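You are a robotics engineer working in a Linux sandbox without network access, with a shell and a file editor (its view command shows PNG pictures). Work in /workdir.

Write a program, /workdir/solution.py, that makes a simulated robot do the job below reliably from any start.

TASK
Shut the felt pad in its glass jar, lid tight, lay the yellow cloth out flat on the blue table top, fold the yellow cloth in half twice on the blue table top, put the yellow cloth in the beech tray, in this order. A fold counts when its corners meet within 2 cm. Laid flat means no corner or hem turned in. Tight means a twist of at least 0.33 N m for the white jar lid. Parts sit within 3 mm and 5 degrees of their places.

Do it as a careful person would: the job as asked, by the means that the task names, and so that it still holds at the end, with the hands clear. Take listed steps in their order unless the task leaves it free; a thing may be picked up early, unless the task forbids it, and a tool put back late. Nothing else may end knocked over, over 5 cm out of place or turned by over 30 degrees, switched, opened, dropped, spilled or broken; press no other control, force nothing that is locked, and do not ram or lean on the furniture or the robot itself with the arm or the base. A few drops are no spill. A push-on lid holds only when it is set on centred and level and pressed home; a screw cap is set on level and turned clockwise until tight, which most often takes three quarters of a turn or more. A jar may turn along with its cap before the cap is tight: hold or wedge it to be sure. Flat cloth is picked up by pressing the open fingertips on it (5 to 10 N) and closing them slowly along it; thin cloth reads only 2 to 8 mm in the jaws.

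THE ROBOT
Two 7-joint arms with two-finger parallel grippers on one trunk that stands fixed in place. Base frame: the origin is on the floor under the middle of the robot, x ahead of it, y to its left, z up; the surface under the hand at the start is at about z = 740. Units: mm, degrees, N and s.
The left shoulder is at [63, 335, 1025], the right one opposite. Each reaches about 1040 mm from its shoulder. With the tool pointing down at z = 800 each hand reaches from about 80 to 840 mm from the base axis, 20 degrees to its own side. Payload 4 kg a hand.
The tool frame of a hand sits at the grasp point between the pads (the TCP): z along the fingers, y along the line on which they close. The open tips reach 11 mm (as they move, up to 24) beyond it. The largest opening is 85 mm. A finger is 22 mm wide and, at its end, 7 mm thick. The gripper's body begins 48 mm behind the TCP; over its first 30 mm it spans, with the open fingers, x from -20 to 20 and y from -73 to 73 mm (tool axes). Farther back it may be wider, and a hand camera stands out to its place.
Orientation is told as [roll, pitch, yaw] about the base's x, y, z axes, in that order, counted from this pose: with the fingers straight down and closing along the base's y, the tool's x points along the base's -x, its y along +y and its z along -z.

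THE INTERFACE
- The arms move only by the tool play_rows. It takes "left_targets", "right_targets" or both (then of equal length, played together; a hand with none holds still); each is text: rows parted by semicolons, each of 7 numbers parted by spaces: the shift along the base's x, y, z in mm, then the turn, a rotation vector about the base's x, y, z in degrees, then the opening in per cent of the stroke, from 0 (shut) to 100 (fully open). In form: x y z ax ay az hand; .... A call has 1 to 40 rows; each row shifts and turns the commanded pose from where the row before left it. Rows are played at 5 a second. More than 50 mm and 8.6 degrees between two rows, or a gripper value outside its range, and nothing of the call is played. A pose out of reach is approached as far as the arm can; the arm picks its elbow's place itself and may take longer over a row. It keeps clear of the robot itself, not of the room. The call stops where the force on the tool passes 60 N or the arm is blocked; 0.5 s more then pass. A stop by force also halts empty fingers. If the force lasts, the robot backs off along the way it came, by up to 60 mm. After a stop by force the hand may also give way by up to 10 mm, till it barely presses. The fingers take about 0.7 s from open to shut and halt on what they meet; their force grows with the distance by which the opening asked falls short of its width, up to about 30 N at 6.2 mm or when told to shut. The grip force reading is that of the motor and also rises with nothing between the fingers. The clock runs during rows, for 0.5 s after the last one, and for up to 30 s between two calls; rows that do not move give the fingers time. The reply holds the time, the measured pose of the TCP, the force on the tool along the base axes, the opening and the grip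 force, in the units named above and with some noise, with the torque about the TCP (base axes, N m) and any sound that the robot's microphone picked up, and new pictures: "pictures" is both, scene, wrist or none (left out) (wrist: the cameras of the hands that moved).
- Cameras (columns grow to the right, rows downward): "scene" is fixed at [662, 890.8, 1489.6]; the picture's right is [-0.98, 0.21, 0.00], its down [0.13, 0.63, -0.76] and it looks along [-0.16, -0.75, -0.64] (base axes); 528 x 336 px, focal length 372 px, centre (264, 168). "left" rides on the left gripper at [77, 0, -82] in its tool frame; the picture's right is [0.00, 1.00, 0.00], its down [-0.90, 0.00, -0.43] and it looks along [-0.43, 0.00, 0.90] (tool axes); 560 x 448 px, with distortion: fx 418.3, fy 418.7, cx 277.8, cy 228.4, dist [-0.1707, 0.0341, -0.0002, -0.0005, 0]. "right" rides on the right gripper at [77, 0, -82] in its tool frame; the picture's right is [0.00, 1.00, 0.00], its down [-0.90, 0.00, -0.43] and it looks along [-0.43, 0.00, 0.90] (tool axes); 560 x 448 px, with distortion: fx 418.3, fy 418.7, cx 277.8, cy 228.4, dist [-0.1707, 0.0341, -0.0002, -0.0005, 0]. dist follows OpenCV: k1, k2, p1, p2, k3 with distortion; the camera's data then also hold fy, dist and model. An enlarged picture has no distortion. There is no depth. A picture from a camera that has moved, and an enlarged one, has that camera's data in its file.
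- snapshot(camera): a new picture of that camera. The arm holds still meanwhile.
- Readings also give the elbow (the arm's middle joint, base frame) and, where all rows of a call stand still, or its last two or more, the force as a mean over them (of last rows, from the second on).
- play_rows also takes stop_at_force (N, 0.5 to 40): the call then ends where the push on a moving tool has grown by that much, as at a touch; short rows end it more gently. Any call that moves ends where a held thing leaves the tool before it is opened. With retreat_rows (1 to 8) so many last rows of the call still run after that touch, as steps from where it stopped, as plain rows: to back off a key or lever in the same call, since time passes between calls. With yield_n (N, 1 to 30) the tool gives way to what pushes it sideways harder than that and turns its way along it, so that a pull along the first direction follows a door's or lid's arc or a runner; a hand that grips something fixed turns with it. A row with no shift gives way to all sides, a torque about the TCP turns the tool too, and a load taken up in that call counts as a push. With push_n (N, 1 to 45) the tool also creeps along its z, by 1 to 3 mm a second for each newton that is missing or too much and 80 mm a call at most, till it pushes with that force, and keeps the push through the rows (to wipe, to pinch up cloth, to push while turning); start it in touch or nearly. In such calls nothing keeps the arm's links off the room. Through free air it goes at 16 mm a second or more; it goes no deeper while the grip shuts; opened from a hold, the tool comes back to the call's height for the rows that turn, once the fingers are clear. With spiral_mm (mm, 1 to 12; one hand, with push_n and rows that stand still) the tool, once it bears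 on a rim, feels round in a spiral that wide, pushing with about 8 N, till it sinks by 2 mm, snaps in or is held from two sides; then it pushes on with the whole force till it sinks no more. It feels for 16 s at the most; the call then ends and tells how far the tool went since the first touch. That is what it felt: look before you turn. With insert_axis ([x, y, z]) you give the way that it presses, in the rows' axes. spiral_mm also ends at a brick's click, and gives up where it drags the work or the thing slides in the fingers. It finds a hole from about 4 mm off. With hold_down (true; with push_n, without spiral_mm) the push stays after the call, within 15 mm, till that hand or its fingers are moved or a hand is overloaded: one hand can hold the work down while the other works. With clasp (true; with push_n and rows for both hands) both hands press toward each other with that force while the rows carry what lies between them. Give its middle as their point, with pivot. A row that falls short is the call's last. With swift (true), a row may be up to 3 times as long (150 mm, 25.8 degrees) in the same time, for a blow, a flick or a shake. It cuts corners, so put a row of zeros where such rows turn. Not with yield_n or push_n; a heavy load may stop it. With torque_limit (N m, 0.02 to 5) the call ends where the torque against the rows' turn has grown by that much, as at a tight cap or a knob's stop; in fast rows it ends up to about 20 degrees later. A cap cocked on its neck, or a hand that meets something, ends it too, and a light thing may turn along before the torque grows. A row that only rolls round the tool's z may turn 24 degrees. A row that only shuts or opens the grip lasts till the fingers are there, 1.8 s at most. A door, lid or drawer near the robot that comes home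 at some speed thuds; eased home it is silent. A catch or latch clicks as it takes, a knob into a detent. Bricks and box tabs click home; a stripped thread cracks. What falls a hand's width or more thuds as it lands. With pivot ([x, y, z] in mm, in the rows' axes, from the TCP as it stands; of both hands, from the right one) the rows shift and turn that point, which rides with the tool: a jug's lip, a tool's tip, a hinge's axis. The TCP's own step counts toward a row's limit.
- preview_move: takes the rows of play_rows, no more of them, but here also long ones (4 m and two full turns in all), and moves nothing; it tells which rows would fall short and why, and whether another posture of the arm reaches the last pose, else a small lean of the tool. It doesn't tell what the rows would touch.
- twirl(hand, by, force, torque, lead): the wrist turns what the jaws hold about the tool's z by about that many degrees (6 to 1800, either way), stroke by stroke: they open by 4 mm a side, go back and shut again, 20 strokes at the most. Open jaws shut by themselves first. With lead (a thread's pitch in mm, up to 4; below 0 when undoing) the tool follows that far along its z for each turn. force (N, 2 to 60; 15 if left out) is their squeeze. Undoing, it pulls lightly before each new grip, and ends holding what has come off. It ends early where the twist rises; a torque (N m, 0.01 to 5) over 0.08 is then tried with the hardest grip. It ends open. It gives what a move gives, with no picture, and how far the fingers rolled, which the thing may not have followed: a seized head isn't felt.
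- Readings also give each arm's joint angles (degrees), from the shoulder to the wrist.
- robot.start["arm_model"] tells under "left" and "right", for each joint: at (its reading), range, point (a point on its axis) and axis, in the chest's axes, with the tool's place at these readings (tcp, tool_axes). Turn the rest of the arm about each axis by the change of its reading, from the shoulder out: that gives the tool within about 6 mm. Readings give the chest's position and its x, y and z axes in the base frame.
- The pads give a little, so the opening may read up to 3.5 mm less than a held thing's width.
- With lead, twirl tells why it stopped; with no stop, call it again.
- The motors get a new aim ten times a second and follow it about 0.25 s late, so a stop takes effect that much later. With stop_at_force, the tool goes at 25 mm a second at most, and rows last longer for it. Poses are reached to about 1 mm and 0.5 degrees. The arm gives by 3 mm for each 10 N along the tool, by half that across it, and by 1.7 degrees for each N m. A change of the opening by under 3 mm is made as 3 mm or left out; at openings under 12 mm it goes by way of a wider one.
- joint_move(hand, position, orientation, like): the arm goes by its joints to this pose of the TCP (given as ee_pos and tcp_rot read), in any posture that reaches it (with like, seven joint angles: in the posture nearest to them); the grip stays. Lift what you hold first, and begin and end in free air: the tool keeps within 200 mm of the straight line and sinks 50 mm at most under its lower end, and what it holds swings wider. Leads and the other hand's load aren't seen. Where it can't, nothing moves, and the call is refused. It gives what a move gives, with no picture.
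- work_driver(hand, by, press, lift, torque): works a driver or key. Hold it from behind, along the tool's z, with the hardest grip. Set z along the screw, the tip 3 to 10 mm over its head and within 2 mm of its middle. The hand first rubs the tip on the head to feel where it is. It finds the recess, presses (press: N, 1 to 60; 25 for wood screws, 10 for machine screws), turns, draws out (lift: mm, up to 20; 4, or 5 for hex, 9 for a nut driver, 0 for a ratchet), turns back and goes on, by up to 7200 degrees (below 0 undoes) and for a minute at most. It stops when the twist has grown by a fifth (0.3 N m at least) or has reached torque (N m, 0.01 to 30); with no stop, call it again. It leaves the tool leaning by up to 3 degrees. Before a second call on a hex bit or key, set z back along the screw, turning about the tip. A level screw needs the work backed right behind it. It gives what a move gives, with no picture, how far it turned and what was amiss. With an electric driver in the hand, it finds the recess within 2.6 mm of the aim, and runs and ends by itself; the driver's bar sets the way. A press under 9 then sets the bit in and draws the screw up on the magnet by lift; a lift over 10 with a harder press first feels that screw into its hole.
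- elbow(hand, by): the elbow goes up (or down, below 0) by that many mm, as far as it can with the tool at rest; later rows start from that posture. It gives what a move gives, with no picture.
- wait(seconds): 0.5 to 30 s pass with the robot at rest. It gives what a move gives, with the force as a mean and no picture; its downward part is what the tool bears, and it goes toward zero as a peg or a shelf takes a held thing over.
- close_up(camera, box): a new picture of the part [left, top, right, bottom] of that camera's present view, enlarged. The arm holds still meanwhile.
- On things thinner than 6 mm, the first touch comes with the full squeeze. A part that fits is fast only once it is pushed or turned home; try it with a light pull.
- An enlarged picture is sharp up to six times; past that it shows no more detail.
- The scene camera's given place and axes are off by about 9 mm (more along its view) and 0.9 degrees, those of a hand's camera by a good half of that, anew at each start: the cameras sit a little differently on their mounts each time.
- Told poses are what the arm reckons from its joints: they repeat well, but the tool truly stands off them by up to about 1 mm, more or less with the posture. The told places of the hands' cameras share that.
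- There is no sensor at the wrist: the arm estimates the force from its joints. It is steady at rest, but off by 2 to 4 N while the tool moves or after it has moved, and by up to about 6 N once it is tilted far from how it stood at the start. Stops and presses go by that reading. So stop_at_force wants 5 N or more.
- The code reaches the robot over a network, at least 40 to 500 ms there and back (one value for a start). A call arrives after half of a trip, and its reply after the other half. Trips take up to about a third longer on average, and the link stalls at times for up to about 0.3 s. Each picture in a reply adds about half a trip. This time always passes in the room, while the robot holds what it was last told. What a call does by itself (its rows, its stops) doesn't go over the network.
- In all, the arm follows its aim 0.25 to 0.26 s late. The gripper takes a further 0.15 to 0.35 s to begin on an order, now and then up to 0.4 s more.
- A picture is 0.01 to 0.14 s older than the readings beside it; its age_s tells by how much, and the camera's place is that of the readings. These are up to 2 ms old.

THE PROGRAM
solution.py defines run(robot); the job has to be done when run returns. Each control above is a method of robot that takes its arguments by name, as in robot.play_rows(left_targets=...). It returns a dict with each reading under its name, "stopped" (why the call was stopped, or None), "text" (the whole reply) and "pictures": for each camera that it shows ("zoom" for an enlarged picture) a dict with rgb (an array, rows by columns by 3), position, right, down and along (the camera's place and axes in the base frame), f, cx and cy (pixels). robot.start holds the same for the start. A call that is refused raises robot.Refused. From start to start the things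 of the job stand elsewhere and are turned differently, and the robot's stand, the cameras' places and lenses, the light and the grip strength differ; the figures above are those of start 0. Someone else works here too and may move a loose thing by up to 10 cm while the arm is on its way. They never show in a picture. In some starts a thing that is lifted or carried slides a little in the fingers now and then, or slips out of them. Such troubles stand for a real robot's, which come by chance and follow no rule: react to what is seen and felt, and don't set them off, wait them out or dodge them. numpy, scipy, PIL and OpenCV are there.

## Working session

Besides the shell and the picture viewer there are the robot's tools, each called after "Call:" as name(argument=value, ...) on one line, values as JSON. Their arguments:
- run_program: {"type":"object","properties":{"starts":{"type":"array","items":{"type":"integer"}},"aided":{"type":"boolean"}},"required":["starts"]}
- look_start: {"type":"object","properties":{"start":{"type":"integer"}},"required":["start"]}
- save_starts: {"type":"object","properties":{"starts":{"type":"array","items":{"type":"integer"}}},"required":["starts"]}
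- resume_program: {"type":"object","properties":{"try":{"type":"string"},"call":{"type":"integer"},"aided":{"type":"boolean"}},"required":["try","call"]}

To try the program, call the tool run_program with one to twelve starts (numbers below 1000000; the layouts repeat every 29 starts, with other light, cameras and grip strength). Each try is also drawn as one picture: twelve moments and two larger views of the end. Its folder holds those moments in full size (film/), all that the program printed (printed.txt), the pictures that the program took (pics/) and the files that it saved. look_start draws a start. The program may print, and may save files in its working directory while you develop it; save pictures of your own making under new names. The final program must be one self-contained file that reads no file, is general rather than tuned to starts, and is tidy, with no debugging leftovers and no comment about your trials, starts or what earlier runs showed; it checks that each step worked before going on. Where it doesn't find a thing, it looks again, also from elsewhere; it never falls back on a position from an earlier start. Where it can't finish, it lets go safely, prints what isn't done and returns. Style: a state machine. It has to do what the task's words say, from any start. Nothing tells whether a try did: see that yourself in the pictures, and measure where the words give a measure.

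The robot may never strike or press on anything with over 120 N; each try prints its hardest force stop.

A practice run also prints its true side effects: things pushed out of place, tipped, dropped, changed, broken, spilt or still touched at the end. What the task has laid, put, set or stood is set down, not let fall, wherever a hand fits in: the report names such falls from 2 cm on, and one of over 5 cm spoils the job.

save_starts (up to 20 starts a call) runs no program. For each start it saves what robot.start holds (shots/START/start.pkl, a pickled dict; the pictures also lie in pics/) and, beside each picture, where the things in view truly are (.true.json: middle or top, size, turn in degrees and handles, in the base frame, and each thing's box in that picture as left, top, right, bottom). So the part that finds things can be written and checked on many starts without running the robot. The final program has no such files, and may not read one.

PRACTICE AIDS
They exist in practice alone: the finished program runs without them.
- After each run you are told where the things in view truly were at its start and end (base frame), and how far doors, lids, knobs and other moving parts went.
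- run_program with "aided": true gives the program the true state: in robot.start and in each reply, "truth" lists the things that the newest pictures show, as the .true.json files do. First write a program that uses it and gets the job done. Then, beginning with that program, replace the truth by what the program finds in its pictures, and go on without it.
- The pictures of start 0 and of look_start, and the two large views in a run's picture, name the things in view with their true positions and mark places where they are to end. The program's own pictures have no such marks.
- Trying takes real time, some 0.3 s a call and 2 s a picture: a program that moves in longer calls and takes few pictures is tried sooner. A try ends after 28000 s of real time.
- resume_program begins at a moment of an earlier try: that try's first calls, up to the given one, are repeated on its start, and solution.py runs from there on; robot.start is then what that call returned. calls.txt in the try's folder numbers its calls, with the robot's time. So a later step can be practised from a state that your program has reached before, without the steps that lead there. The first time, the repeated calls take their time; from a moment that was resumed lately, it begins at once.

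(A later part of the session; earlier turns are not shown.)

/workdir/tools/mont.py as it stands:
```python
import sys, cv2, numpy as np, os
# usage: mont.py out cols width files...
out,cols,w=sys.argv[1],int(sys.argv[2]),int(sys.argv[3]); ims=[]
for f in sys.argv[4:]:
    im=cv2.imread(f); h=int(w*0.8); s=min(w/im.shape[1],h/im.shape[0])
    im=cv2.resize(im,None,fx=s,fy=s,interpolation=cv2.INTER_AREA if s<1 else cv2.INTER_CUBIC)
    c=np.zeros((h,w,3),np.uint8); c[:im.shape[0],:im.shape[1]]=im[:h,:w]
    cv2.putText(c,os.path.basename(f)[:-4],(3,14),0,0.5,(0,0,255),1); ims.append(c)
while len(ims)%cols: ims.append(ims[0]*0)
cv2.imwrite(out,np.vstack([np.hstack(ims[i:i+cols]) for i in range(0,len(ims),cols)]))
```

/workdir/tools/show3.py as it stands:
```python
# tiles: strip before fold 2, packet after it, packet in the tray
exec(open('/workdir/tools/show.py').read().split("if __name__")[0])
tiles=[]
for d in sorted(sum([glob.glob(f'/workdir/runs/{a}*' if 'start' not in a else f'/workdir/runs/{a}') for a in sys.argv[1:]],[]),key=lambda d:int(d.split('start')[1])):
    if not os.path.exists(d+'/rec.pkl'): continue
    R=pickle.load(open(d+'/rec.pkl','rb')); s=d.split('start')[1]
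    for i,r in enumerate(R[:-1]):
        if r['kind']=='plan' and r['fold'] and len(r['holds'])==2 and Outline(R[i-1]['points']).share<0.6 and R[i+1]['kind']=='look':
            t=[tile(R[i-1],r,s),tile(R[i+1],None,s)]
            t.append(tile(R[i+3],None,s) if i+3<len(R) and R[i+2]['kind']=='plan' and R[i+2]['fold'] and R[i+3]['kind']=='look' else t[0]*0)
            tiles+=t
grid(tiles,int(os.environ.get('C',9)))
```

```bash
cd /workdir && python tools/t56.py 045 2>&1 | tail -40; cat tools/t56.py; W=180 python tools/show3.py 045
```

```text
('held', 'drag', 'ok') {'under': 13, 'ok': 6}
('held', 'drag', 'under') {'under': 4}
('held', 'drag', 'up') {'under': 8, 'up': 1, 'ok': 2}
('held', 'over-edge', 'ok') {'under': 12, 'ok': 5, 'up': 4}
('held', 'over-edge', 'under') {'up': 2, 'under': 2, 'ok': 1}
('held', 'over-edge', 'up') {'under': 2, 'up': 2, 'ok': 2}
('trail', 'drag', 'ok') {'ok': 5, 'up': 3, 'under': 1}
('trail', 'drag', 'under') {'ok': 9, 'under': 5, 'up': 6}
('trail', 'drag', 'up') {'ok': 3, 'under': 1, 'up': 1}
('trail', 'over-edge', 'ok') {'ok': 9, 'up': 1}
('trail', 'over-edge', 'under') {'ok': 13, 'up': 4}
('trail', 'over-edge', 'up') {'up': 4, 'ok': 1}
[((0, 'ok'), 20), ((0, 'under'), 10), ((0, 'up'), 3), ((1, 'ok'), 9), ((1, 'under'), 14), ((1, 'up'), 10), ((2, 'ok'), 15), ((2, 'under'), 11), ((2, 'up'), 7), ((3, 'ok'), 12), ((3, 'under'), 13), ((3, 'up'), 8)]
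import sys,glob,pickle,os,collections
A=sys.argv[1:]
sys.argv=['x']; exec(open('/workdir/tools/fake.py').read().split("if __name__")[0])
def kinds(r):
    O=Outline(r['points']); q=np.array(r['truth']['yellow cloth']['own_corners'],float); out=[]
    for p in q:
        i=np.argmin(np.linalg.norm(O.points-p[:2],axis=1)); d=O.depth(p[:2]); tips=O.tips(); dt=np.linalg.norm(O.points[tips]-p[:2],axis=1)
        good=dt.min()<7 and abs(O.angle(tips[dt.argmin()])-90)<22 and p[2]<746
        out.append('ok' if good else 'up' if p[2]>=746 else 'under')
    return q,out
C=collections.defaultdict(collections.Counter); I=collections.Counter()
for d in sorted(sum([glob.glob(f'/workdir/runs/{a}*') for a in A],[])):
    if not os.path.exists(d+'/rec.pkl'): continue
    R=pickle.load(open(d+'/rec.pkl','rb'))
    for a,p,b in zip(R,R[1:],R[2:]):
        if (a['kind'],p['kind'],b['kind'])!=('look','plan','look') or p['fold'] or p['lay'][0]<50 or len(p['holds'])<2: continue
        if Outline(a['points']).share<0.85 or Outline(b['points']).share<0.8: continue
        qa,ka=kinds(a); qb,kb=kinds(b); T=Patch(*a['top']); over=p['way']@T.v>0.99
        H=np.array([h[0] for h in p['holds'].values()])
        for k in range(4):
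            held=np.linalg.norm(H-qa[k,:2],axis=1).min()<120
            C[('held' if held else 'trail', 'over-edge' if over else 'drag', ka[k])][kb[k]]+=1; I[(k,kb[k])]+=1
for k in sorted(C): print(k,dict(C[k]))
print(sorted(I.items()))
```

View /workdir/out/m.png

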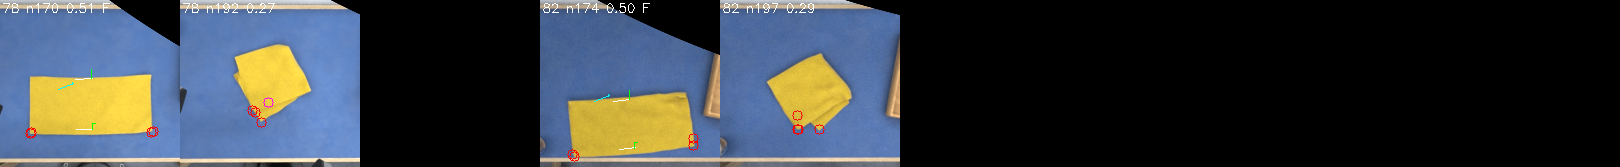

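```bash
cd /workdir && python tools/sum.py 045 2>&1; cat runs/045_start73/log.txt | cut -c1-220 | head -70
```

```text
045 60 <search 16> <pad 66> <lid 88> <tighte 156> <park 220> <flatte 239> 0.26 [184S t16 w90] >280 0.78 [328S t-45 w-90] >340 0.92 SW1 0.92 [306S t3 w90] >318 0.96 SW2 0.99 [333S t4 w-90] >334 0.96 [307S t-0 w90] >312 0.96 SW1 0.98 [330S t-1 w-90] >331 0.96 SW1 0.97 [289S t0 w90] >291 0.93 SW3 0.94 [323S t-4 w-90] >328 0.94 SW2 0.96 [295S t2 w90] >301 1.00 SW1 1.00xxxxxxxxxxxxxxxx [330S t-3 w-90] >331
045 67 <search 16> <pad 73> <free_t 73> 0.26(est None true max 292) [0 t-33 w90] <search 121> <pad 133> <lid 161> <tighte 226> <park 291> <flatte 311> 0.24 [201S t-53 w90] >328 0.41 [130 t-26 w-180] 0.59 [343S t-4 w-90] >359 0.90 SW1 0.98 [322S t90 w90] >332 0.83 [325S t1 w-90] >330 0.82 [325S t-0 w90] >331 0.83 [328S t-4 w-90] >332 0.79 [308S t1 w90] >311 0.90 [330S t3 w-90] >334 0.74 [331S t-4 w90] >336 0.85 [326S t0 w-90] >329
045 71 <search 17> <pad 71> <lid 101> <tighte 155> <park 223> <flatte 244> 0.21 [187S t37 w90] >315 0.65 [319S t49 w-90] LOST >374 0.30 [324S t94 w90] >352 0.33 [244 t-41 w-90] 0.66 [0 t-9 w-180] 0.45 [319S t-17 w90] >373 0.53 [291S t50 w-90] >351 0.72 [278S t-20 w90] !flatten: the fingers caught no cloth! 0.72 [270S t-18 w90] >277 0.79 [348S t-0 w-90] >360 0.77 [351S t-11 w90] >362 0.81 [350S t6 w-90] >353 0.92 SW2
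045 72 <search 17> <pad 76> <lid 104> <tighte 170> <park 239> <flatte 261> 0.26 [101S t-14 w90] >152 0.66 [333S t77 w-90] >367 0.85 [330S t-10 w90] >341 0.95 SW1 0.95 [353S t0 w-90] >363 0.96 [332S t2 w90] >351 0.89 [295 t-2 w-180] 0.92 SW1 0.97 [354S t-5 w-90] >356 0.90 [334S t-0 w90] >340 0.86 [350S t-2 w-90] >353 0.91 SW1 0.90 [309S t90 w90] >310 0.93 [0 t58 w-180]
045 73 <search 14> !calibrate: the views of the jar from the right hand do not a! <search 88> !calibrate: the views of the jar from the right hand do not a! <search 125> !calibrate: the views of the jar from the right hand do not a! <search 163> !Not done: the pad is not in the jar; the lid is not tight; t!
045 74 <search 13> <pad 64> <lid 89> <tighte 136> <park 201> <flatte 220> 0.23 [188S t-31 w-180] >366 0.59 [285S t46 w0] >289 0.81 [301S t-0 w0] >315 0.84 [308S t5 w-180] >319 0.87 [312S t-1 w0] >318 0.92 SW2 0.93 [301 t-5 w0] 0.88 [301S t9 w-180] >302 0.87 [329S t2 w0] >329 0.88 [314S t-1 w-180] >326xxx 0.88 [314S t-1 w0] >324 0.85 [315S t-2 w-180] >328 0.79 [318S t-5 w0] >326
045 75 <search 17> <pad 77> <lid 108> <tighte 159> <park 228> <flatte 249> 0.22 [153S t12 w90] >221 0.57 [173 t-9 w-180] 0.66 [330S t1 w-90] >341 0.88 [325S t-6 w90] >331 0.84 [330S t4 w-90] >334 0.81 [311S t-3 w90] >312 0.89 [327S t4 w-90] >334 0.80 [313S t6 w90] >319 !flatten: stopped in row 8 (left hand): the arm was blocked; ! 0.44 [315S t26 w-90] >325 0.87 [324S t-7 w90] >327 0.84 [330S t6 w-90] >336 0.85 [306S t1 w90] >310
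045 76 <search 16> <pad 69> <lid 101> <tighte 150> <park 214> <flatte 233> 0.28 [199S t64 w-90] >331 0.43 [284S t-29 w90] >302 0.88 [295 t2 w-90] 0.88 [291S t-1 w90] >308 0.99 [325S t4 w-90] >330 0.90 SW1 0.90 [333S t2 w-180] >353 0.86 [348S t87 w90] >350 0.95 SW1 0.95 [324S t90 w90] >318 0.90 [327S t2 w-90] >334 0.96 [330S t90 w90] >331 0.91 [0 t1 w0] 0.46 [280 t18 w90] 0.84 [346S t8 w-90] >357
045 77 <search 16> <pad 65> <lid 92> <tighte 139> <park 201> <flatte 220> 0.21x [137S t69 w90] >189 0.63 [324S t6 w-90] >357 0.92 SW1 0.94 [352S t-0 w90] >359 0.78 [355S t4 w-90] >357 0.89 [351S t0 w90] >355 0.85 [348S t-4 w-90] >352 0.82 [345S t1 w90] >352 0.79 [349S t0 w-90] >355 0.89 [354S t1 w90] >359 0.78 [350S t4 w-90] >354 0.83 [351S t-1 w90] >359 0.84 [351S t-2 w-90] >358 0.81 [333S t5 w90] >355 0.77 [351S t-7 w-90] >355 0.83 [345S t-1 w90] >355
045 78 <search 16> <pad 70> <lid 103> <tighte 169> !tighten: joint_move was refused: it found no way there; noth! <search 176> <tighte 186> <park 250> <flatte 270> 0.23 [171S t-46 w-180] >315 0.53 [307S t41 w90] >343 1.00F [FOLD 353 t3 w90] <second 423> 0.51(est 5 true 5,6) [FOLD 156 t22 w22] <tug 479> 0.27(est 34 true max 65) [STOW left 6] <stow 521> 0.27(est 34 true max 57) [STOW right -30] <check 566> 0.28(est 15 true max 45) ==None== <flatte 570> 0.29xxxxxxxxxxx [160S t-62 w90] !flatten: the fingers caught no cloth! 0.28 [157S t-29 w90] >172 0.33 [0 t4 w-180] 0.41 [187 t17 w90] 0.37 [130 t13 w90] 0.34 [127S t102 w90] >136 0.61 [326S t94 w90] >333
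045 80 <search 16> <pad 93> <lid 121> <tighte 174> <park 243> <flatte 266> 0.21 [168S t-34 w-180] >366 0.42 [284S t34 w0] >337 0.81x [347S t-0 w0] >373 0.73x [341S t-1 w0] >361 0.59x [309S t-15 w-180] >320 0.99 SW1 1.02F [0 t-93 w-180] 0.39 [296S t90 w0] >305 0.90 SW2 0.91x [355S t12 w-180] >364 0.89 [342S t-6 w0] >353 0.93 SW1
045 82 <search 13> <pad 76> <lid 101> <tighte 166> <park 228> <flatte 248> 0.26 [178S t-14 w-180] >255 0.49 [313S t9 w0] >346 0.98 SW1 1.00F [FOLD 353 t89 w90] <second 422> 0.50(est 4 true 9,23) [FOLD 151 t16 w22] <tug 477> 0.29(est 32 true max 80) [STOW left 14] <stow 514> 0.28(est 28 true max 78) [STOW left -40] <check 552> 0.28(est 37 true max 59) ==None== <flatte 557> 0.29 [141 t5 w-180] 0.67 [335S t-87 w-180] >335 0.78 [277 t25 w0] 0.80 [267 t-1 w-180] 0.87 [301S t0 w0] >311 0.96 SW2 0.97 [333S t-7 w0] >337
STATE begin n=0 t=0 real=0
[1] 6.2s joint_move swing<begin  |l [ 106.9  722.7 1060. ] h84 l[0 0] F[ 1.   0.5 -0.2] Mz0.0 gap 85.3/0
[2] 13.7s joint_move swing<begin  |r [ 415.8 -499.5 1060.2] h-25 l[0 0] F[ 0.  -0.4 -1.4] Mz-0.01 gap 85.3/0
[3] Nones snapshot view<find_top {'camera': 'scene'}
STATE search n=3 t=13.7 real=8
[5] 19.1s 20r travel<look {'pictures': 'wrist'} |l [ 651.5  299.8 1246.8] h-4 l[25 -2] F[ 1.5 -0.7 -0.5] Mz-0.08 gap 85.3/0
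[7] 22.1s 9r travel<look {'pictures': 'wrist'} |l [ 474.7  440.4 1247.6] h14 l[24  7] F[ 2.2 -0.6  0.1] Mz0.07 gap 85.3/0
[9] 25.1s 9r travel<look {'pictures': 'wrist'} |l [ 308.3  580.  1246.9] h45 l[18 18] F[ 0.5 -1.8  1.2] Mz0.04 gap 85.3/0
  SEARCH True top [589.  469.2] -45.0 [503.1 234. ] tray (array([823.3, 312.6]), 34) None None {'jar': array([-6.2,  0.1]), 'pad': array([-6.4,  5.2]), 'lid': array([-4.7,  0.3])}
STATE calibrate n=9 t=25.1 real=28
[11] 31.8s 10r travel<look {'pictures': 'wrist'} |l [ 106.5  581.5 1229.4] h73 l[-16  17] F[-0.6 -0.8 -0.3] Mz-0.22 gap 85.3/0
[13] 35.4s 10r travel<look {'pictures': 'wrist'} |l [ 164.3  565.  1228.5] h73 l[23  6] F[0.3 1.  0.6] Mz-0.02 gap 85.3/0
[15] 39.7s 13r travel<look {'pictures': 'wrist'} |l [ 93.1 595.7 940. ] h13 l[ 11 -10] F[ 1.4 -0.2  0.1] Mz0.01 gap 85.3/0
[17] 44.0s 13r travel<look {'pictures': 'wrist'} |l [157.5 644.3 918.9] h73 l[ 5 17] F[-1.3 -1.5 -0.2] Mz-0.11 gap 85.3/0
[19] 48.2s 13r travel<look {'pictures': 'wrist'} |l [183.8 569.8 939.3] h133 l[-14  -3] F[ 0.3  0.7 -0.7] Mz-0.06 gap 85.3/0
  CAL left [ 3.8 -0.2  2.6] [ 0.31 -0.04  0.03] err [-0.5  0.4]
STATE stand_jar n=19 t=48.2 real=49
[21] 52.8s 13r travel<take {'pictures': 'wrist'} |l [158.  629.2 883.1] h72 l[0 0] F[0.9 0.  1.2] Mz0.03 gap 85.3/0
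  SPOT jar gone 0.8 err [-1.1 -0.1]
[22] 54.9s 5r take<move {'pictures': 'wrist'} |l [158.1 629.1 828. ] h72 l[0 0] F[-0.1 -0.1  0.6] Mz0.04 gap 78.3/0
  SPOT jar gone 0.1 err [-1.2 -0.1]
[23] 57.6s 3r take<move {'stop_at_force': 8.0} |l [157.7 628.6 787.7] h72 l[0 0] F[ 0.8 -0.2  0.8] Mz0.03 gap 78.3/0
[24] 60.6s 7r take<move  |l [157.7 628.5 787.9] h72 l[0 0] F[ 0.7 -0.3  0.6] Mz0.05 gap 55.2/32
[25] 62.8s 7r carry<set_down  |l [208.2 603.2 796.5] h62 l[0 0] F[-1.3 -0.8 -2. ] Mz-0.13 gap 55.2/32
[26] 64.3s 1r set_down<move {'stop_at_force': 6.0} |l [207.4 602.8 787.7] h62 l[0 0] F[-0.4 -0.7 -0.1] Mz0.06 gap 55.2/32
      ! stopped in row 1 (left hand): the force on the tool changed by as much as was asked; the commanded pose now lies on the row's line, as far along as the tool got
[27] 68.1s 10r release<set_down  |l [207.7 602.6 883.7] h62 l[0 0] F[ 0.6 -0.7 -1.2] Mz0.02 gap 78.3/0
STATE calibrate n=27 t=68.1 real=66
[29] 73.5s 22r travel<look {'pictures': 'wrist'} |l [ 107.1  723.7 1058.3] h83 l[0 0] F[ 0.5 -0.8 -1.3] Mz-0.12 gap 85.3/0 |r [ 117.3  249.  1146. ] h81 l[-12  54] F[ 2.   0.3 -1.8] Mz0.28 gap 85.3/0
[31] 77.2s 10r travel<look {'pictures': 'wrist'} |r [ 165.8   91.8 1186.8] h81 l[29 56] F[ 2.4 -0.3 -0.2] Mz0.36 gap 85.3/0
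[33] 83.1s 15r travel<look {'pictures': 'wrist'} |r [232.7 467.1 874.3] h141 l[-8 35] F[ 2.3  1.2 -1.5] Mz0.19 gap 85.3/0
PRINT calibrate: the views of the jar from the right hand do not agree
[34] 85.5s 5r let_go<make_safe  |l [ 107.1  723.8 1058.4] h83 l[0 0] F[ 0.2 -0.1 -0.9] Mz-0.02 gap 85.3/0 |r [232.8 467.  874.3] h141 l[-8 35] F[ 2.4  1.  -1.5] Mz0.19 gap 85.3/0
[35] 87.7s 6r let_go<make_safe  |r [ 238.7  440.7 1020.3] h141 l[-8 35] F[-0.7  0.9 -0.6] Mz0.01 gap 85.3/0
STATE search n=35 t=87.7 real=84
[37] 94.1s 27r travel<look {'pictures': 'wrist'} |l [ 645.3  297.1 1246.8] h-3 l[25 -1] F[ 0.1 -0.8  0.1] Mz-0.03 gap 85.3/0 |r [ 415.7 -499.5 1059.6] h-25 l[0 0] F[-0.2  0.1 -0.4] Mz0.19 gap 85.3/0
[39] 97.1s 9r travel<look {'pictures': 'wrist'} |l [ 470.8  439.8 1247.2] h14 l[24  6] F[ 1.4 -1.2  1. ] Mz0.12 gap 85.3/0
[41] 100.1s 9r travel<look {'pictures': 'wrist'} |l [ 307.2  579.4 1247.5] h45 l[18 18] F[ 0.6 -2.2  0.8] Mz0.03 gap 85.3/0
  SEARCH True top [594.  466.7] -45.0 [501.3 231.8] tray (array([825.8, 309. ]), 34) None None {'jar': array([-0.7,  0.7]), 'pad': array([-1.5,  2.1]), 'lid': array([ 0. , -0.1])}
STATE stand_jar n=41 t=100.1 real=99
STATE calibrate n=41 t=100.1 real=99
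[43] 108.7s 22r travel<look {'pictures': 'wrist'} |l [ 108.1  723.5 1061. ] h83 l[0 0] F[ 0.9 -0.1 -0.2] Mz-0.08 gap 85.3/0 |r [ 116.7  249.2 1145.7] h81 l[-12  55] F[ 0.5  0.1 -1.4] Mz0.09 gap 85.3/0
[45] 114.1s 10r travel<look {'pictures': 'wrist'} |r [ 164.9   92.  1186.7] h81 l[29 56] F[ 2.1 -1.3 -0.6] Mz0.23 gap 85.3/0
[47] 120.9s 15r travel<look {'pictures': 'wrist'} |r [232.  467.6 874.4] h141 l[-8 35] F[ 0.5 -0.5 -1.2] Mz0.02 gap 85.3/0
PRINT calibrate: the views of the jar from the right hand do not agree
[48] 123.2s 5r let_go<make_safe  |l [ 108.1  723.6 1061. ] h83 l[0 0] F[ 1.2 -0.2 -1. ] Mz-0.15 gap 85.3/0 |r [232.1 467.6 874.6] h141 l[-8 35] F[ 0.5 -0.3 -1.1] Mz0.02 gap 85.3/0
[49] 125.2s 6r let_go<make_safe  |r [ 238.3  441.  1020.7] h141 l[-8 35] F[ 1.1 -0.1 -2.1] Mz0.12 gap 85.3/0
STATE search n=49 t=125.2 real=118
[51] 131.6s 27r travel<look {'pictures': 'wrist'} |l [ 650.8  298.1 1246.5] h-4 l[25 -2] F[ 1.5 -0.2 -0.3] Mz-0.03 gap 85.3/0 |r [ 414.8 -499.4 1059.9] h-25 l[0 0] F[-0.3  0.3 -0.9] Mz-0.06 gap 85.3/0
[53] 134.6s 9r travel<look {'pictures': 'wrist'} |l [ 475.9  437.8 1247. ] h14 l[24  6] F[ 1.3 -1.3  1.3] Mz0.13 gap 85.3/0
[55] 137.6s 9r travel<look {'pictures': 'wrist'} |l [ 312.1  576.6 1247. ] h44 l[18 17] F[ 0.9 -1.9  0.6] Mz0.05 gap 85.3/0
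  SEARCH True top [594.  466.9] -45.0 [501.3 232. ] tray (array([826.2, 308.9]), 34) None None {'jar': array([-1.,  1.]), 'pad': array([-1.6,  2.2]), 'lid': array([-0.3,  0.1])}
STATE stand_jar n=55 t=137.6 real=130
STATE calibrate n=55 t=137.6 real=130
[57] 146.3s 22r travel<look {'pictures': 'wrist'} |l [ 106.9  722.1 1059.6] h83 l[0 0] F[ 1.7 -0.5  0.3] Mz-0.11 gap 85.3/0 |r [ 116.   249.5 1146.8] h81 l[-12  54] F[ 2.3  2.  -0.1] Mz0.43 gap 85.3/0
[59] 151.8s 10r travel<look {'pictures': 'wrist'} |r [ 164.3   91.9 1186.5] h81 l[29 57] F[ 1.7  0.1 -1.3] Mz0.22 gap 85.3/0
[61] 158.6s 15r travel<look {'pictures': 'wrist'} |r [231.8 468.1 873.8] h141 l[-7 35] F[ 1.1  0.  -0.3] Mz-0.04 gap 85.3/0
PRINT calibrate: the views of the jar from the right hand do not agree
[62] 160.9s 5r let_go<make_safe  |l [ 106.9  722.1 1059.7] h83 l[0 0] F[-1.  -0.8 -1.3] Mz-0.07 gap 85.3/0 |r [231.9 468.  873.9] h141 l[-7 35] F[ 0.8  0.  -0.4] Mz-0.05 gap 85.3/0
[63] 162.8s 6r let_go<make_safe  |r [ 237.6  442.8 1020.1] h141 l[-8 35] F[ 0.4  1.1 -2.2] Mz0.03 gap 85.3/0
STATE search n=63 t=162.8 real=149
[65] 169.2s 27r travel<look {'pictures': 'wrist'} |l [ 649.8  296.8 1246.2] h-3 l[25 -1] F[ 1.  -0.7 -0.3] Mz-0.03 gap 85.3/0 |r [ 415.8 -500.  1059.1] h-25 l[0 0] F[-0.8 -1.4  0.4] Mz0.07 gap 85.3/0
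[67] 172.3s 9r travel<look {'pictures': 'wrist'} |l [ 475.8  437.4 1247.3] h14 l[24  6] F[-0.3 -1.3  1.1] Mz-0.01 gap 85.3/0
[69] 175.2s 9r travel<look {'pictures': 'wrist'} |l [ 311.9  577.8 1247.2] h44 l[18 17] F[ 0.8 -0.9  1. ] Mz0.01 gap 85.3/0
  SEARCH True top [594.7 466.8] -45.0 [501.5 232.1] tray (array([826.2, 309.2]), 34) None None {'jar': array([-0.7,  0.8]), 'pad': array([-1.2,  2.1]), 'lid': array([ 0.1, -0.1])}
STATE stand_jar n=69 t=175.2 real=163
[70] 179.9s 5r let_go<make_safe  |l [ 312.   577.7 1247.2] h44 l[18 17] F[ 0.8 -0.8  1.1] Mz0.01 gap 85.3/0 |r [ 415.8 -500.  1059.1] h-25 l[0 0] F[-0.2 -0.9 -0.3] Mz0.06 gap 85.3/0
PRINT Not done: the pad is not in the jar; the lid is not tight; the cloth has not lain flat; the cloth is not folded twice; the cloth is not in the tray
END 179.9 real 165
```

```bash
cd /workdir && python tools/t56.py 043 2>&1 | tail -14; cat tools/show.py; cat tools/zc.py; cat src/exp10.py; cat tools/r.sh; C=7 W=260 python tools/show.py 045_start77:2:9 045_start74:2:9 045_start60:2:9 045_start76:2:9
```

```text
('held', 'drag', 'ok') {'under': 6, 'ok': 32, 'up': 2}
('held', 'drag', 'under') {'under': 8, 'ok': 1}
('held', 'drag', 'up') {'up': 8, 'ok': 1}
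('held', 'over-edge', 'ok') {'ok': 7, 'under': 3, 'up': 1}
('held', 'over-edge', 'under') {'under': 5, 'ok': 1}
('held', 'over-edge', 'up') {'up': 2, 'under': 2, 'ok': 1}
('trail', 'drag', 'ok') {'ok': 17, 'under': 3, 'up': 2}
('trail', 'drag', 'under') {'under': 14, 'ok': 10, 'up': 2}
('trail', 'drag', 'up') {'up': 9, 'ok': 1}
('trail', 'over-edge', 'ok') {'ok': 15}
('trail', 'over-edge', 'under') {'ok': 4, 'up': 1, 'under': 1}
('trail', 'over-edge', 'up') {'up': 1}
[((0, 'ok'), 25), ((0, 'under'), 10), ((0, 'up'), 5), ((1, 'ok'), 27), ((1, 'under'), 9), ((1, 'up'), 4), ((2, 'ok'), 28), ((2, 'under'), 11), ((2, 'up'), 1), ((3, 'ok'), 10), ((3, 'under'), 12), ((3, 'up'), 18)]
# show.py run[:from[:to]] ... : top views of the looks with the plans
exec(open('/workdir/tools/v0.py').read())
def tile(r,plan,name,W=int(os.environ.get('W',300))):
    T=Table(*r['top']); v=View(r['view']['picture'],r['view']['mount'],r['view']['cast'])
    sc=560/W; O=Outline(r['points']); c=T.point(T.local(O.middle)[0],0); H=int(520/sc)
    uu,vv=np.meshgrid((np.arange(W)-W/2)*sc,(H/2-np.arange(H))*sc); xy=c+uu[...,None]*T.u+vv[...,None]*T.v
    im=np.clip(v.sample(v.picture['rgb'],xy,TOP+2)*1.35,0,255).astype(np.uint8)[:,:,::-1].copy()
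    px=lambda p:(int((p[:2]-c)@T.u/sc+W/2),int(H/2-(p[:2]-c)@T.v/sc))
    t=r['truth'].get('yellow cloth')
    if t:
        for p in np.array(t['own_corners']): cv2.circle(im,px(p),5,(0,0,255) if p[2]<748 else (255,0,255),1)
    if plan:
        for s,(p,cl) in plan['holds'].items():
            cv2.line(im,px(p-cl*(GATHER+25)),px(p+cl*(25-GATHER)),(255,255,255),1); cv2.putText(im,s[0],px(p),0,0.45,(0,255,0),1)
        cv2.arrowedLine(im,px(plan['edge']),px(plan['edge']+plan['way']*50),(255,255,0),1)
    cv2.putText(im,f"{name} n{r['n']} {O.share:.2f}"+(' S' if plan and plan['span'] else '')+(' F' if plan and plan['fold'] else ''),(2,12),0,0.42,(255,255,255),1)
    return im
if __name__=='__main__':
    tiles=[]
    for a in sys.argv[1:]:
        run,*rng=a.split(':'); R=pickle.load(open(f'/workdir/runs/{run}/rec.pkl','rb'))
        L=[(r,R[i+1] if i+1<len(R) and R[i+1]['kind']=='plan' else None) for i,r in enumerate(R) if r['kind']=='look']
        L=L[int(rng[0]) if rng and rng[0] else 0:int(rng[1]) if len(rng)>1 else None]
        tiles+=[tile(r,p,run.split('start')[1]) for r,p in L]
    grid(tiles,int(os.environ.get('C',5)))
# zc.py run:from:to ... : the four true corners of each look, enlarged from the zoom picture
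exec(open('/workdir/tools/v0.py').read())
tiles=[]
for a in sys.argv[1:]:
    run,*rng=a.split(':'); R=[r for r in pickle.load(open(f'/workdir/runs/{run}/rec.pkl','rb')) if r['kind']=='look']
    for r in R[int(rng[0]):int(rng[1])]:
        T=Table(*r['top']); v=View(r['zoom'],r['view']['mount'],r['view']['cast']); q=np.array(r['truth']['yellow cloth']['own_corners'])
        for p in q:
            W=int(os.environ.get('W',200)); sc=130/W; c=p[:2]+unit(q.mean(0)[:2]-p[:2])*15
            uu,vv=np.meshgrid((np.arange(W)-W/2)*sc,(W/2-np.arange(W))*sc); xy=c+uu[...,None]*T.u+vv[...,None]*T.v
            im=np.clip(v.sample(v.picture['rgb'],xy,TOP+2)*1.2,0,255).astype(np.uint8)[:,:,::-1].copy()
            pp=v.ground(v.pixels(p),TOP+2)[0]
            cv2.circle(im,(int((pp-c)@T.u/sc+W/2),int(W/2-(pp-c)@T.v/sc)),3,(0,0,255),1)
            cv2.putText(im,f"{run.split('start')[1]} n{r['n']} z{p[2]-740:.0f}",(2,12),0,0.42,(255,255,255),1); tiles.append(im)
grid(tiles,int(os.environ.get('C',8)))

KK = [0]
def shot(c, tag):
    A = c.arms
    for s in SIDES:
        if A.pose(s).p[2] < 880: cv2.imwrite(f'my_{KK[0]:02d}_{tag}.png', SPY.close_up(camera=s, box=[110, 130, 450, 420])['pictures']['zoom']['rgb'][:, :, ::-1]); KK[0] += 1
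    log('   now', tag, tcloth())
def set_tips(c, xy, way, gap=0.0):
    T = c.cell.table()
    offers = [Pose(at(xy, TOP + 1.0), bearing(way) + 90 * sense, ray(bearing(way) + 90 * sense) * tilt, 0.5 * abs(tilt)).carrying([-11.0 * np.sign(tilt), 0, tip_length(gap)])
              for sense in (1, -1) for tilt in np.arange(-48., 49., 8.)]
    side, pose = min(((s, p) for s in SIDES for p in [T.first(s, offers, 70.)] if p), key=lambda i: i[1].cost)
    assert c.cell.travel({side: pose.raised(70.0)}, gap)
    c.arms.go({side: [Step(pose.raised(12.0), speed=150.0)]}, tolerance=12.0)
    return side, pose
def sweep(c, corner, out, start=50., opening=70., force=4.):
    A = c.arms; side, pose = set_tips(c, corner - out * start, out)
    c.press({side: pose}); shot(c, 'set')
    A.play({side: [Step(rows=3)]}, push_n=force, insert_axis=DOWN)
    shrunk = tip_length(0.0) - tip_length(opening)
    A.play({side: [Step(A.pose(side).shifted(at(out * opening / 2, 0.0) + shrunk * A.pose(side).axes[:, 2]), opening, rows=9, ramp=True), Step(rows=2)]}, push_n=force, insert_axis=DOWN)
    shot(c, 'swept')
    A.play({side: [Step(A.pose(side).raised(60.0), speed=150.0)]}); shot(c, 'up')
def rub(c, corner, out, start, moves, force=4., across=False):
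    A = c.arms; side, pose = set_tips(c, corner - out * start, left_of(out) if across else out)
    c.press({side: pose}); shot(c, 'set')
    A.play({side: [Step(rows=3)]}, push_n=force, insert_axis=DOWN)
    for m in moves:
        A.play({side: [Step(A.pose(side).shifted(at(out * m, 0.0)), speed=30.), Step(rows=1)]}, push_n=force, insert_axis=DOWN); shot(c, f'rub{m}')
    A.play({side: [Step(A.pose(side).raised(60.0), speed=150.0)]}); shot(c, 'up')
def ideal(O, k):
    q = np.array(SPY.truth['yellow cloth']['own_corners'])[k, :2]; C = O.corners(); i = int(np.argmin(np.linalg.norm(C - q, axis=1)))
    return C[i], unit(unit(C[i] - C[i - 1]) + unit(C[i] - C[(i + 1) % 4]))
def main(robot):
    global JOB
    JOB, state = load_state(robot, P['run'], P['n']); c = JOB.cloth
    O = c.look(); trial(c, O); c.look()
#!/bin/bash
# short view of the newest run's log
d=$(ls -dt /workdir/runs/*/ | head -1)
grep -E "LOOK|STOW|PLAN|PRINT|Error|now" $d/log.txt | sed -E 's/whole True flat (True|False) //; s/open [0-9.]+ top/top/' | cut -c1-${W:-230}
python /workdir/tools/mont.py /workdir/out/m.png ${C:-4} ${PW:-360} $d/my_*.png $(ls $d/pics/*zoom.png | tail -1)
```

```bash
cd /workdir && cat src/a_base.py
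```

```text
"""Shut the pad in its jar, lay the cloth flat, fold it twice and put it in the tray."""
import heapq
import itertools
from dataclasses import dataclass, field, replace
from functools import cached_property, lru_cache, partial

import cv2
import numpy as np
from scipy import ndimage
from scipy.optimize import least_squares
from scipy.spatial.distance import cdist
from scipy.spatial.transform import Rotation

SIDES = ("left", "right")
OTHER = {"left": "right", "right": "left"}
SHOULDER = {"left": np.array([63.0, 335.0, 1025.0]), "right": np.array([63.0, -335.0, 1025.0])}
UPPER_ARM, FOREARM, WRIST = 420.8, 314.3, 309.5
STROKE = 85.0
TOP = 740.0
TRAVEL = TOP + 150.0
CAMERA = np.array([77.0, 0.0, -82.0])
UP = np.array([0.0, 0.0, 1.0])
DOWN = [0.0, 0.0, -1.0]
BLUE_TINTS = np.array([-0.28, -0.38])
TRAY_RIM, TRAY_FLOOR, TRAY_HALF = TOP + 35.0, TOP + 6.0, np.array([130.0, 125.0])
TOP_HALF = np.array([500.0, 232.0])
CLOTH = np.array([376.0, 347.0])

# Balls (x, y, z, radius) in the tool frame that enclose a hand and its camera.
HAND = np.array([[0, 0, 8, 16], [0, 45, -55, 28], [0, -45, -55, 28], [0, 0, -125, 42], [-38, 0, -105, 24],
                 [80, 0, -100, 24], [55, 22, -155, 30], [55, -22, -155, 30], [0, 0, -220, 46],
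                 [0, 0, -WRIST, 52]], float)
RADII = np.concatenate([HAND[:, 3], [76.0], np.full(9, 60.0)])  # with those round the shoulder and the links
STAND = np.array([165.0, 470.0, 890.0])  # the front, the ends and the top of the plate that the arms stand on
POST = 45.0  # the room to be left round the robot's middle


class Trouble(Exception):
    """A step did not work; the state machine decides how to go on."""


# ---------------------------------------------------------------- geometry

def norm(v):
    return float(np.linalg.norm(v))


def unit(v):
    return np.asarray(v, float) / max(norm(v), 1e-9)


def wrap(angle):
    return (angle + 180.0) % 360.0 - 180.0


def bearing(v):
    return float(np.degrees(np.arctan2(v[1], v[0])))


def ray(angle):
    return np.array([np.cos(np.radians(angle)), np.sin(np.radians(angle))])


def left_of(v):
    return np.array([-v[1], v[0]])


def turned(v, angle):
    c, s = ray(angle)
    return c * np.asarray(v) + s * left_of(v)


def at(xy, z):
    return np.array([xy[0], xy[1], z], float)


def tip_length(gap):
    """How far the fingertips stand beyond the TCP at this opening."""
    return float(np.interp(gap, [0, 25, 40, 58, 72, 85], [24, 23.4, 22, 19, 15.5, 11]))


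def leaning(lean):
    return cv2.Rodrigues(np.radians([lean[1], -lean[0], 0.0]))[0]


@lru_cache(maxsize=50000)
def tool_axes(heading, *lean):
    c, s = ray(heading)
    return leaning(lean) @ np.array([[c, s, 0.0], [s, -c, 0.0], [0.0, 0.0, -1.0]])


@dataclass
class Pose:
    """TCP place, bearing of the camera side, the way (degrees) that the fingers lean from straight down,
    and how much the pose is disliked where there is a choice."""
    p: np.ndarray
    heading: float
    lean: np.ndarray = (0.0, 0.0)
    cost: float = 0.0

    def __post_init__(self):
        self.p, self.lean = np.array(self.p, float), np.array(self.lean, float)

    @property
    def axes(self):
        return tool_axes(float(self.heading), *self.lean.tolist())

    @staticmethod
    def of(p, axes):
        z = axes[:, 2]
        lean = np.degrees(np.arctan2(norm(z[:2]), -z[2])) * unit(z[:2])
        return Pose(p, bearing((leaning(lean).T @ axes)[:, 0]), lean)

    def shifted(self, d):
        return replace(self, p=self.p + d)

    def raised(self, dz):
        return self.shifted(UP * dz)

    def carrying(self, local):
        """The pose that puts this point of the tool, and not the TCP, at the place."""
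        return self.shifted(-self.axes @ local)


def read_pose(reply, side):
    turn = Rotation.from_euler("xyz", reply[side + "_tcp_rot"], degrees=True).as_matrix()
    return Pose.of(reply[side + "_ee_pos"], turn @ np.diag([-1.0, 1.0, -1.0]))


def azimuth(side, p):
    return bearing(np.asarray(p)[:2] - SHOULDER[side][:2])


def spin(side, pose):
    return wrap(pose.heading - azimuth(side, pose.p))


def turn_about(a, b, axis):
    return np.degrees(np.arctan2((np.cross(a, b) * axis).sum(-1), (a * b).sum(-1)))


def units(vectors):
    return vectors / np.maximum(np.linalg.norm(vectors, axis=-1, keepdims=True), 1e-9)


def postures(side, poses):
    """For each pose, with the elbow up: whether the arm reaches it, its joint angles, and balls that enclose it."""
    p, axes = np.array([pose.p for pose in poses]), np.array([pose.axes for pose in poses])
    span = p - WRIST * axes[:, :, 2] - SHOULDER[side]
    d = np.linalg.norm(span, axis=1, keepdims=True)
    along = np.clip((UPPER_ARM ** 2 - FOREARM ** 2 + d * d) / (2 * d), 0.0, UPPER_ARM)
    upper = span / d * along + units(UP - span * span[:, 2:] / d ** 2) * np.sqrt(UPPER_ARM ** 2 - along ** 2)
    fore = units(span - upper)
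    hinge = units(np.cross(UP, span))
    bend = units(np.cross(fore, axes[:, :, 2]))
    bend[(bend * hinge).sum(1) < -0.3] *= -1.0
    mirror = 1.0 if side == "left" else -1.0
    joints = np.column_stack([
        -mirror * np.degrees(np.arctan2(span[:, 1], span[:, 0])), turn_about(UP, upper, hinge), np.zeros(len(p)),
        turn_about(upper, fore, hinge), mirror * turn_about(hinge, bend, fore), turn_about(fore, axes[:, :, 2], bend),
        mirror * turn_about(-bend, axes[:, :, 1], axes[:, :, 2])])
    reached = (d[:, 0] > 255.0) & (d[:, 0] < 722.0) & (np.abs(joints[:, [0, 5, 6]]) < [125.0, 110.0, 160.0]).all(1)
    links = [SHOULDER[side] + upper * part for part in (0.0, 0.2, 0.4, 0.6, 0.8, 1.0)]
    links += [SHOULDER[side] + upper + (span - upper) * part for part in (0.2, 0.4, 0.6, 0.8)]
    centres = np.concatenate([p[:, None] + np.einsum("nij,kj->nki", axes, HAND[:, :3]), np.stack(links, 1)], 1)
    return reached, joints, centres


def arm_gaps(left, right, tips=True):
    """The gap between the two arms, for each pairing of their sets of balls; with or without the fingertips."""
    apart = cdist(left.reshape(-1, 3), right.reshape(-1, 3)).reshape(len(left), len(RADII), len(right), len(RADII))
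    skip = 0 if tips else 1
    return (apart - RADII[:, None, None] - RADII)[:, skip:, :, skip:].min(axis=(1, 3))


@dataclass
class Patch:
    """A level rectangle with the axes u and v."""
    centre: np.ndarray
    u: np.ndarray
    half: np.ndarray

    @property
    def v(self):
        return left_of(self.u)

    def point(self, u, v):
        return self.centre + u * self.u + v * self.v

    @property
    def corners(self):
        return np.array([self.point(*self.half * signs) for signs in ((-1, -1), (1, -1), (1, 1), (-1, 1))])

    def local(self, xy):
        return (np.asarray(xy, float)[..., :2] - self.centre) @ np.array([self.u, self.v]).T

    def margin(self, xy):
        """How far inside of the edges the outermost of these points lies."""
        return float((self.half - np.abs(self.local(xy))).min())

    def grid(self, step, border=0.0):
        """Places all over it, in columns along u and rows along v."""
        u, v = np.meshgrid(*(np.arange(-size, size + 1e-6, step) for size in self.half + border))
        return self.centre + u[..., None] * self.u + v[..., None] * self.v

    @staticmethod
    def around(points):
        """The smallest one round the points, with u along its longer side."""
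        centre, size, angle = cv2.minAreaRect(np.asarray(points, np.float32))
        return Patch(np.array(centre), ray(angle + 90.0 * (size[0] < size[1])), np.array([max(size), min(size)]) / 2)


@dataclass
class Table(Patch):
    """The blue top: u runs along it to the right, v away from the robot, where a wall stands behind it.
    What the hands have to keep off is given as upright cylinders: x, y, top, radius."""
    things: np.ndarray = field(default_factory=lambda: np.zeros((0, 4)))

    @staticmethod
    def around(points):
        top = Patch.around(points)
        return Table(top.centre, top.u if top.v @ top.centre > 0 else -top.u, top.half)

    def room(self, centres, radii):
        """For each set of balls, its distance from the nearest of the things."""
        if not len(self.things):
            return np.full(len(centres), np.inf)
        beside = cdist(centres.reshape(-1, 3)[:, :2], self.things[:, :2]).reshape(*centres.shape[:2], -1) - self.things[:, 3]
        above = centres[:, :, 2:] - self.things[:, 2]
        return (np.hypot(np.maximum(beside, 0.0), np.maximum(above, 0.0)) - radii[:, None]).min(axis=(1, 2))

    def possible(self, side, poses, gap=0.0):
        """Those of the poses that the arm reaches without touching anything, the cheapest first, and the balls for each."""
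        if not poses:
            return [], []
        reached, joints, balls = postures(side, poses)
        off_wall = (self.local(balls)[:, :, 1] + RADII).max(1) < self.half[1] + 6.0
        off_top = (balls[:, 1:, 2] - RADII[1:]).min(1) > TOP + 2.0
        off_stand = ((np.dstack([balls[:, :, 0], np.abs(balls[:, :, 1]), balls[:, :, 2]]) - STAND).max(2) > RADII).all(1)
        off_post = (np.linalg.norm(balls[:, :, :2], axis=2) > RADII + POST).all(1)
        kept = np.flatnonzero(reached & off_wall & off_top & off_stand & off_post)
        if not len(kept):
            return [], []
        fingers = np.array([[0.0, k * (gap / 2 + out), tip_length(gap) - back] for k in (-1, 1) for out, back in ((2, 9), (10, 36))])
        centres = np.array([poses[i].p + fingers @ poses[i].axes.T for i in kept])
        room = self.room(np.concatenate([centres, balls[kept, 1:len(HAND)]], 1),
                         np.concatenate([[10.0, 15.0, 10.0, 15.0], HAND[1:, 3]]))
        costs = np.maximum(0.0, 20.0 - room) + np.maximum(0.0, 38.0 - joints[kept, 3])
        found = [(replace(poses[i], cost=poses[i].cost + cost), i) for i, cost, free in zip(kept, costs, room) if free > 1.0]
        found.sort(key=lambda item: item[0].cost)
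        return [pose for pose, _ in found], balls[[i for _, i in found]]

    def rest(self, side):
        """Where an arm waits, out to its own side."""
        out = 1.0 if side == "left" else -1.0
        way = out * (25.0 + 1.3 * max(0.0, out * bearing(self.v)))
        return Pose(at(SHOULDER[side][:2] + 390.0 * ray(way), 1060.0), way)

    def first(self, side, poses, gap=0.0):
        """The cheapest possible one of the poses, with the other arm at rest; or None."""
        poses, balls = self.possible(side, list(poses), gap)
        resting = postures(OTHER[side], [self.rest(OTHER[side])])[2]
        return next((pose for pose, arm in zip(poses, balls) if arm_gaps(arm[None], resting)[0, 0] > 20.0), None)

    def clear(self, side, pose):
        """The pose taken up and back to where the hand can travel and turn."""
        back = max(0.0, self.local(pose.p)[1] - self.half[1] + 150.0)
        pose = pose.shifted(at(-back * self.v, max(0.0, TRAVEL - pose.p[2])))
        span = pose.p - WRIST * pose.axes[:, 2] - SHOULDER[side]
        return pose.shifted(at(-unit(span[:2]) * 1.2 * max(0.0, norm(span) - 712.0), 0.0))

    def way(self, side, start, goal, gap=STROKE):
        """The steps from one pose to another by way of free air."""
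        return [Step(self.clear(side, start)), Step(self.clear(side, goal), gap), Step(goal)]

    def choose(self, offers, gap=0.0, apart=12.0):
        """Of the poses on offer for one or both hands, the cheapest possible that keep the arms apart; or None."""
        if len(offers) == 1:
            found = {side: self.first(side, poses, gap) for side, poses in offers.items()}
            return found if all(found.values()) else None
        found = {side: self.possible(side, poses, gap) for side, poses in offers.items()}
        if not all(poses for poses, _ in found.values()):
            return None
        (left, left_balls), (right, right_balls) = ((found[side][0][:24], found[side][1][:24]) for side in SIDES)
        gaps = arm_gaps(left_balls, right_balls)
        cost = np.add.outer([pose.cost for pose in left], [pose.cost for pose in right])
        cost = cost + 0.6 * np.clip(apart + 30.0 - gaps, 0.0, None) + 1e6 * (gaps < apart)
        i, j = np.unravel_index(cost.argmin(), cost.shape)
        return None if cost[i, j] >= 1e6 else {"left": left[i], "right": right[j]}


# ---------------------------------------------------------------- motion

@dataclass
class Step:
    """A straight stretch of a hand's way. No pose: stand still. No gap: keep the grip."""
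    pose: Pose = None
    gap: float = None
    speed: float = 230.0
    rows: int = 1
    ramp: bool = False


def rows_between(start, goal, swing, first_gap, last_gap, count):
    """Rows of shift, turn and opening (mm) from one pose to another, the heading changing by `swing`."""
    rows, axes = [], start.axes
    for part in np.arange(1, count + 1) / count:
        tool = Pose(goal.p, start.heading + swing * part, start.lean + (goal.lean - start.lean) * part).axes
        rows.append([*(goal.p - start.p) / count, *Rotation.from_matrix(tool @ axes.T).as_rotvec(degrees=True),
                     first_gap + (last_gap - first_gap) * part])
        axes = tool
    return rows


def targets(rows, part):
    """A part of each hand's rows as the robot takes them."""
    def text(row):
        return " ".join(f"{x:.3f}" for x in (*row[:6], np.clip(100.0 * row[6] / STROKE, 0.0, 100.0)))

    return {side + "_targets": "; ".join(map(text, rows[side][part])) for side in rows}


class Arms:
    """Plays ways of one or both hands as rows, and keeps the newest readings."""

    def __init__(self, robot):
        self.robot = robot
        self.reply = robot.start
        self.asked = {side: STROKE for side in SIDES}

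    def pose(self, side):
        return read_pose(self.reply, side)

    def gap(self, side):
        return self.reply[side + "_finger_gap"]

    def force(self, side):
        return np.array(self.reply[side + "_contact_force"], float)

    def call(self, control, **arguments):
        try:
            reply = getattr(self.robot, control)(**arguments)
        except self.robot.Refused as refusal:
            raise Trouble(f"{control} was refused: {refusal}")
        if "left_ee_pos" in reply:
            self.reply = reply
        return reply

    def play(self, ways, pictures="none", **options):
        """Plays lists of steps, side by side; returns why the robot stopped early, or None."""
        rows = self._rows(ways)
        self.asked.update({side: rows[side][-1][-1] for side in ways})
        total = len(next(iter(rows.values())))
        for first in range(0, total, 40):
            reply = self.call("play_rows", pictures=pictures if first + 40 >= total else "none",
                              **targets(rows, slice(first, first + 40)), **options)
            if reply["stopped"]:
                return reply["stopped"]
        return None

    def can_play(self, ways):
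        """Asks the robot whether its arms could go these ways from where they stand."""
        try:
            return "fall short" not in self.call("preview_move", **targets(self._rows(ways, coarse=True), slice(40)))["text"]
        except Trouble:
            return False

    def _rows(self, ways, coarse=False):
        now = {side: (self.pose(side), self._spin(side), self.asked[side]) for side in ways}
        rows = {side: [] for side in ways}
        for steps in itertools.zip_longest(*ways.values(), fillvalue=Step()):
            stretches, count = {}, 1
            for side, step in zip(ways, steps):
                start, start_spin, gap = now[side]
                goal = step.pose or start
                now[side] = (goal, spin(side, goal) if step.pose else start_spin, gap if step.gap is None else step.gap)
                swing = wrap(azimuth(side, goal.p) - azimuth(side, start.p)) + now[side][1] - start_spin
                turn = np.hypot(swing, norm(goal.lean - start.lean))
                wanted = turn / 45.0 if coarse else max(step.rows, norm(goal.p - start.p) / (step.speed / 5), turn / 7.6)
                count = max(count, int(np.ceil(wanted - 1e-6)))
                stretches[side] = (start, goal, swing, gap if step.ramp else now[side][2], now[side][2])
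            for side in ways:
                rows[side] += rows_between(*stretches[side], count)
        return rows

    def _spin(self, side):
        """The hand's heading from its arm's azimuth, counted on the side that the last joint stands on."""
        pose = self.pose(side)
        joint = self.reply[side + "_joint angles"][6] * (-1.0 if side == "left" else 1.0)
        return joint + wrap(spin(side, pose) - joint)

    def go(self, ways, tolerance=6.0, **options):
        """Plays the ways through free air and makes sure that the hands got to their ends."""
        stopped = self.play(ways, **options)
        goals = {side: [step for step in way if step.pose][-1:] for side, way in ways.items()}
        goals = {side: way for side, way in goals.items() if way}
        if not stopped and self._miss(goals) > tolerance:
            stopped = self.play(goals, **options)
        if stopped or self._miss(goals) > tolerance:
            raise Trouble(stopped or "a hand fell short of its aim")

    def _miss(self, goals):
        misses = [max(norm(way[0].pose.p - self.pose(side).p),
                      np.degrees(Rotation.from_matrix(way[0].pose.axes @ self.pose(side).axes.T).magnitude()))
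                  for side, way in goals.items()]
        return max(misses, default=0.0)

    def swing(self, side, pose):
        """Goes to a pose in free air by the joints, ending with the elbow up."""
        angles = Rotation.from_matrix(pose.axes @ np.diag([-1.0, 1.0, -1.0])).as_euler("xyz", degrees=True)
        self.call("joint_move", hand=side, position=pose.p.round(1).tolist(), orientation=angles.round(2).tolist(),
                  like=postures(side, [pose])[1][0].round(1).tolist())
```

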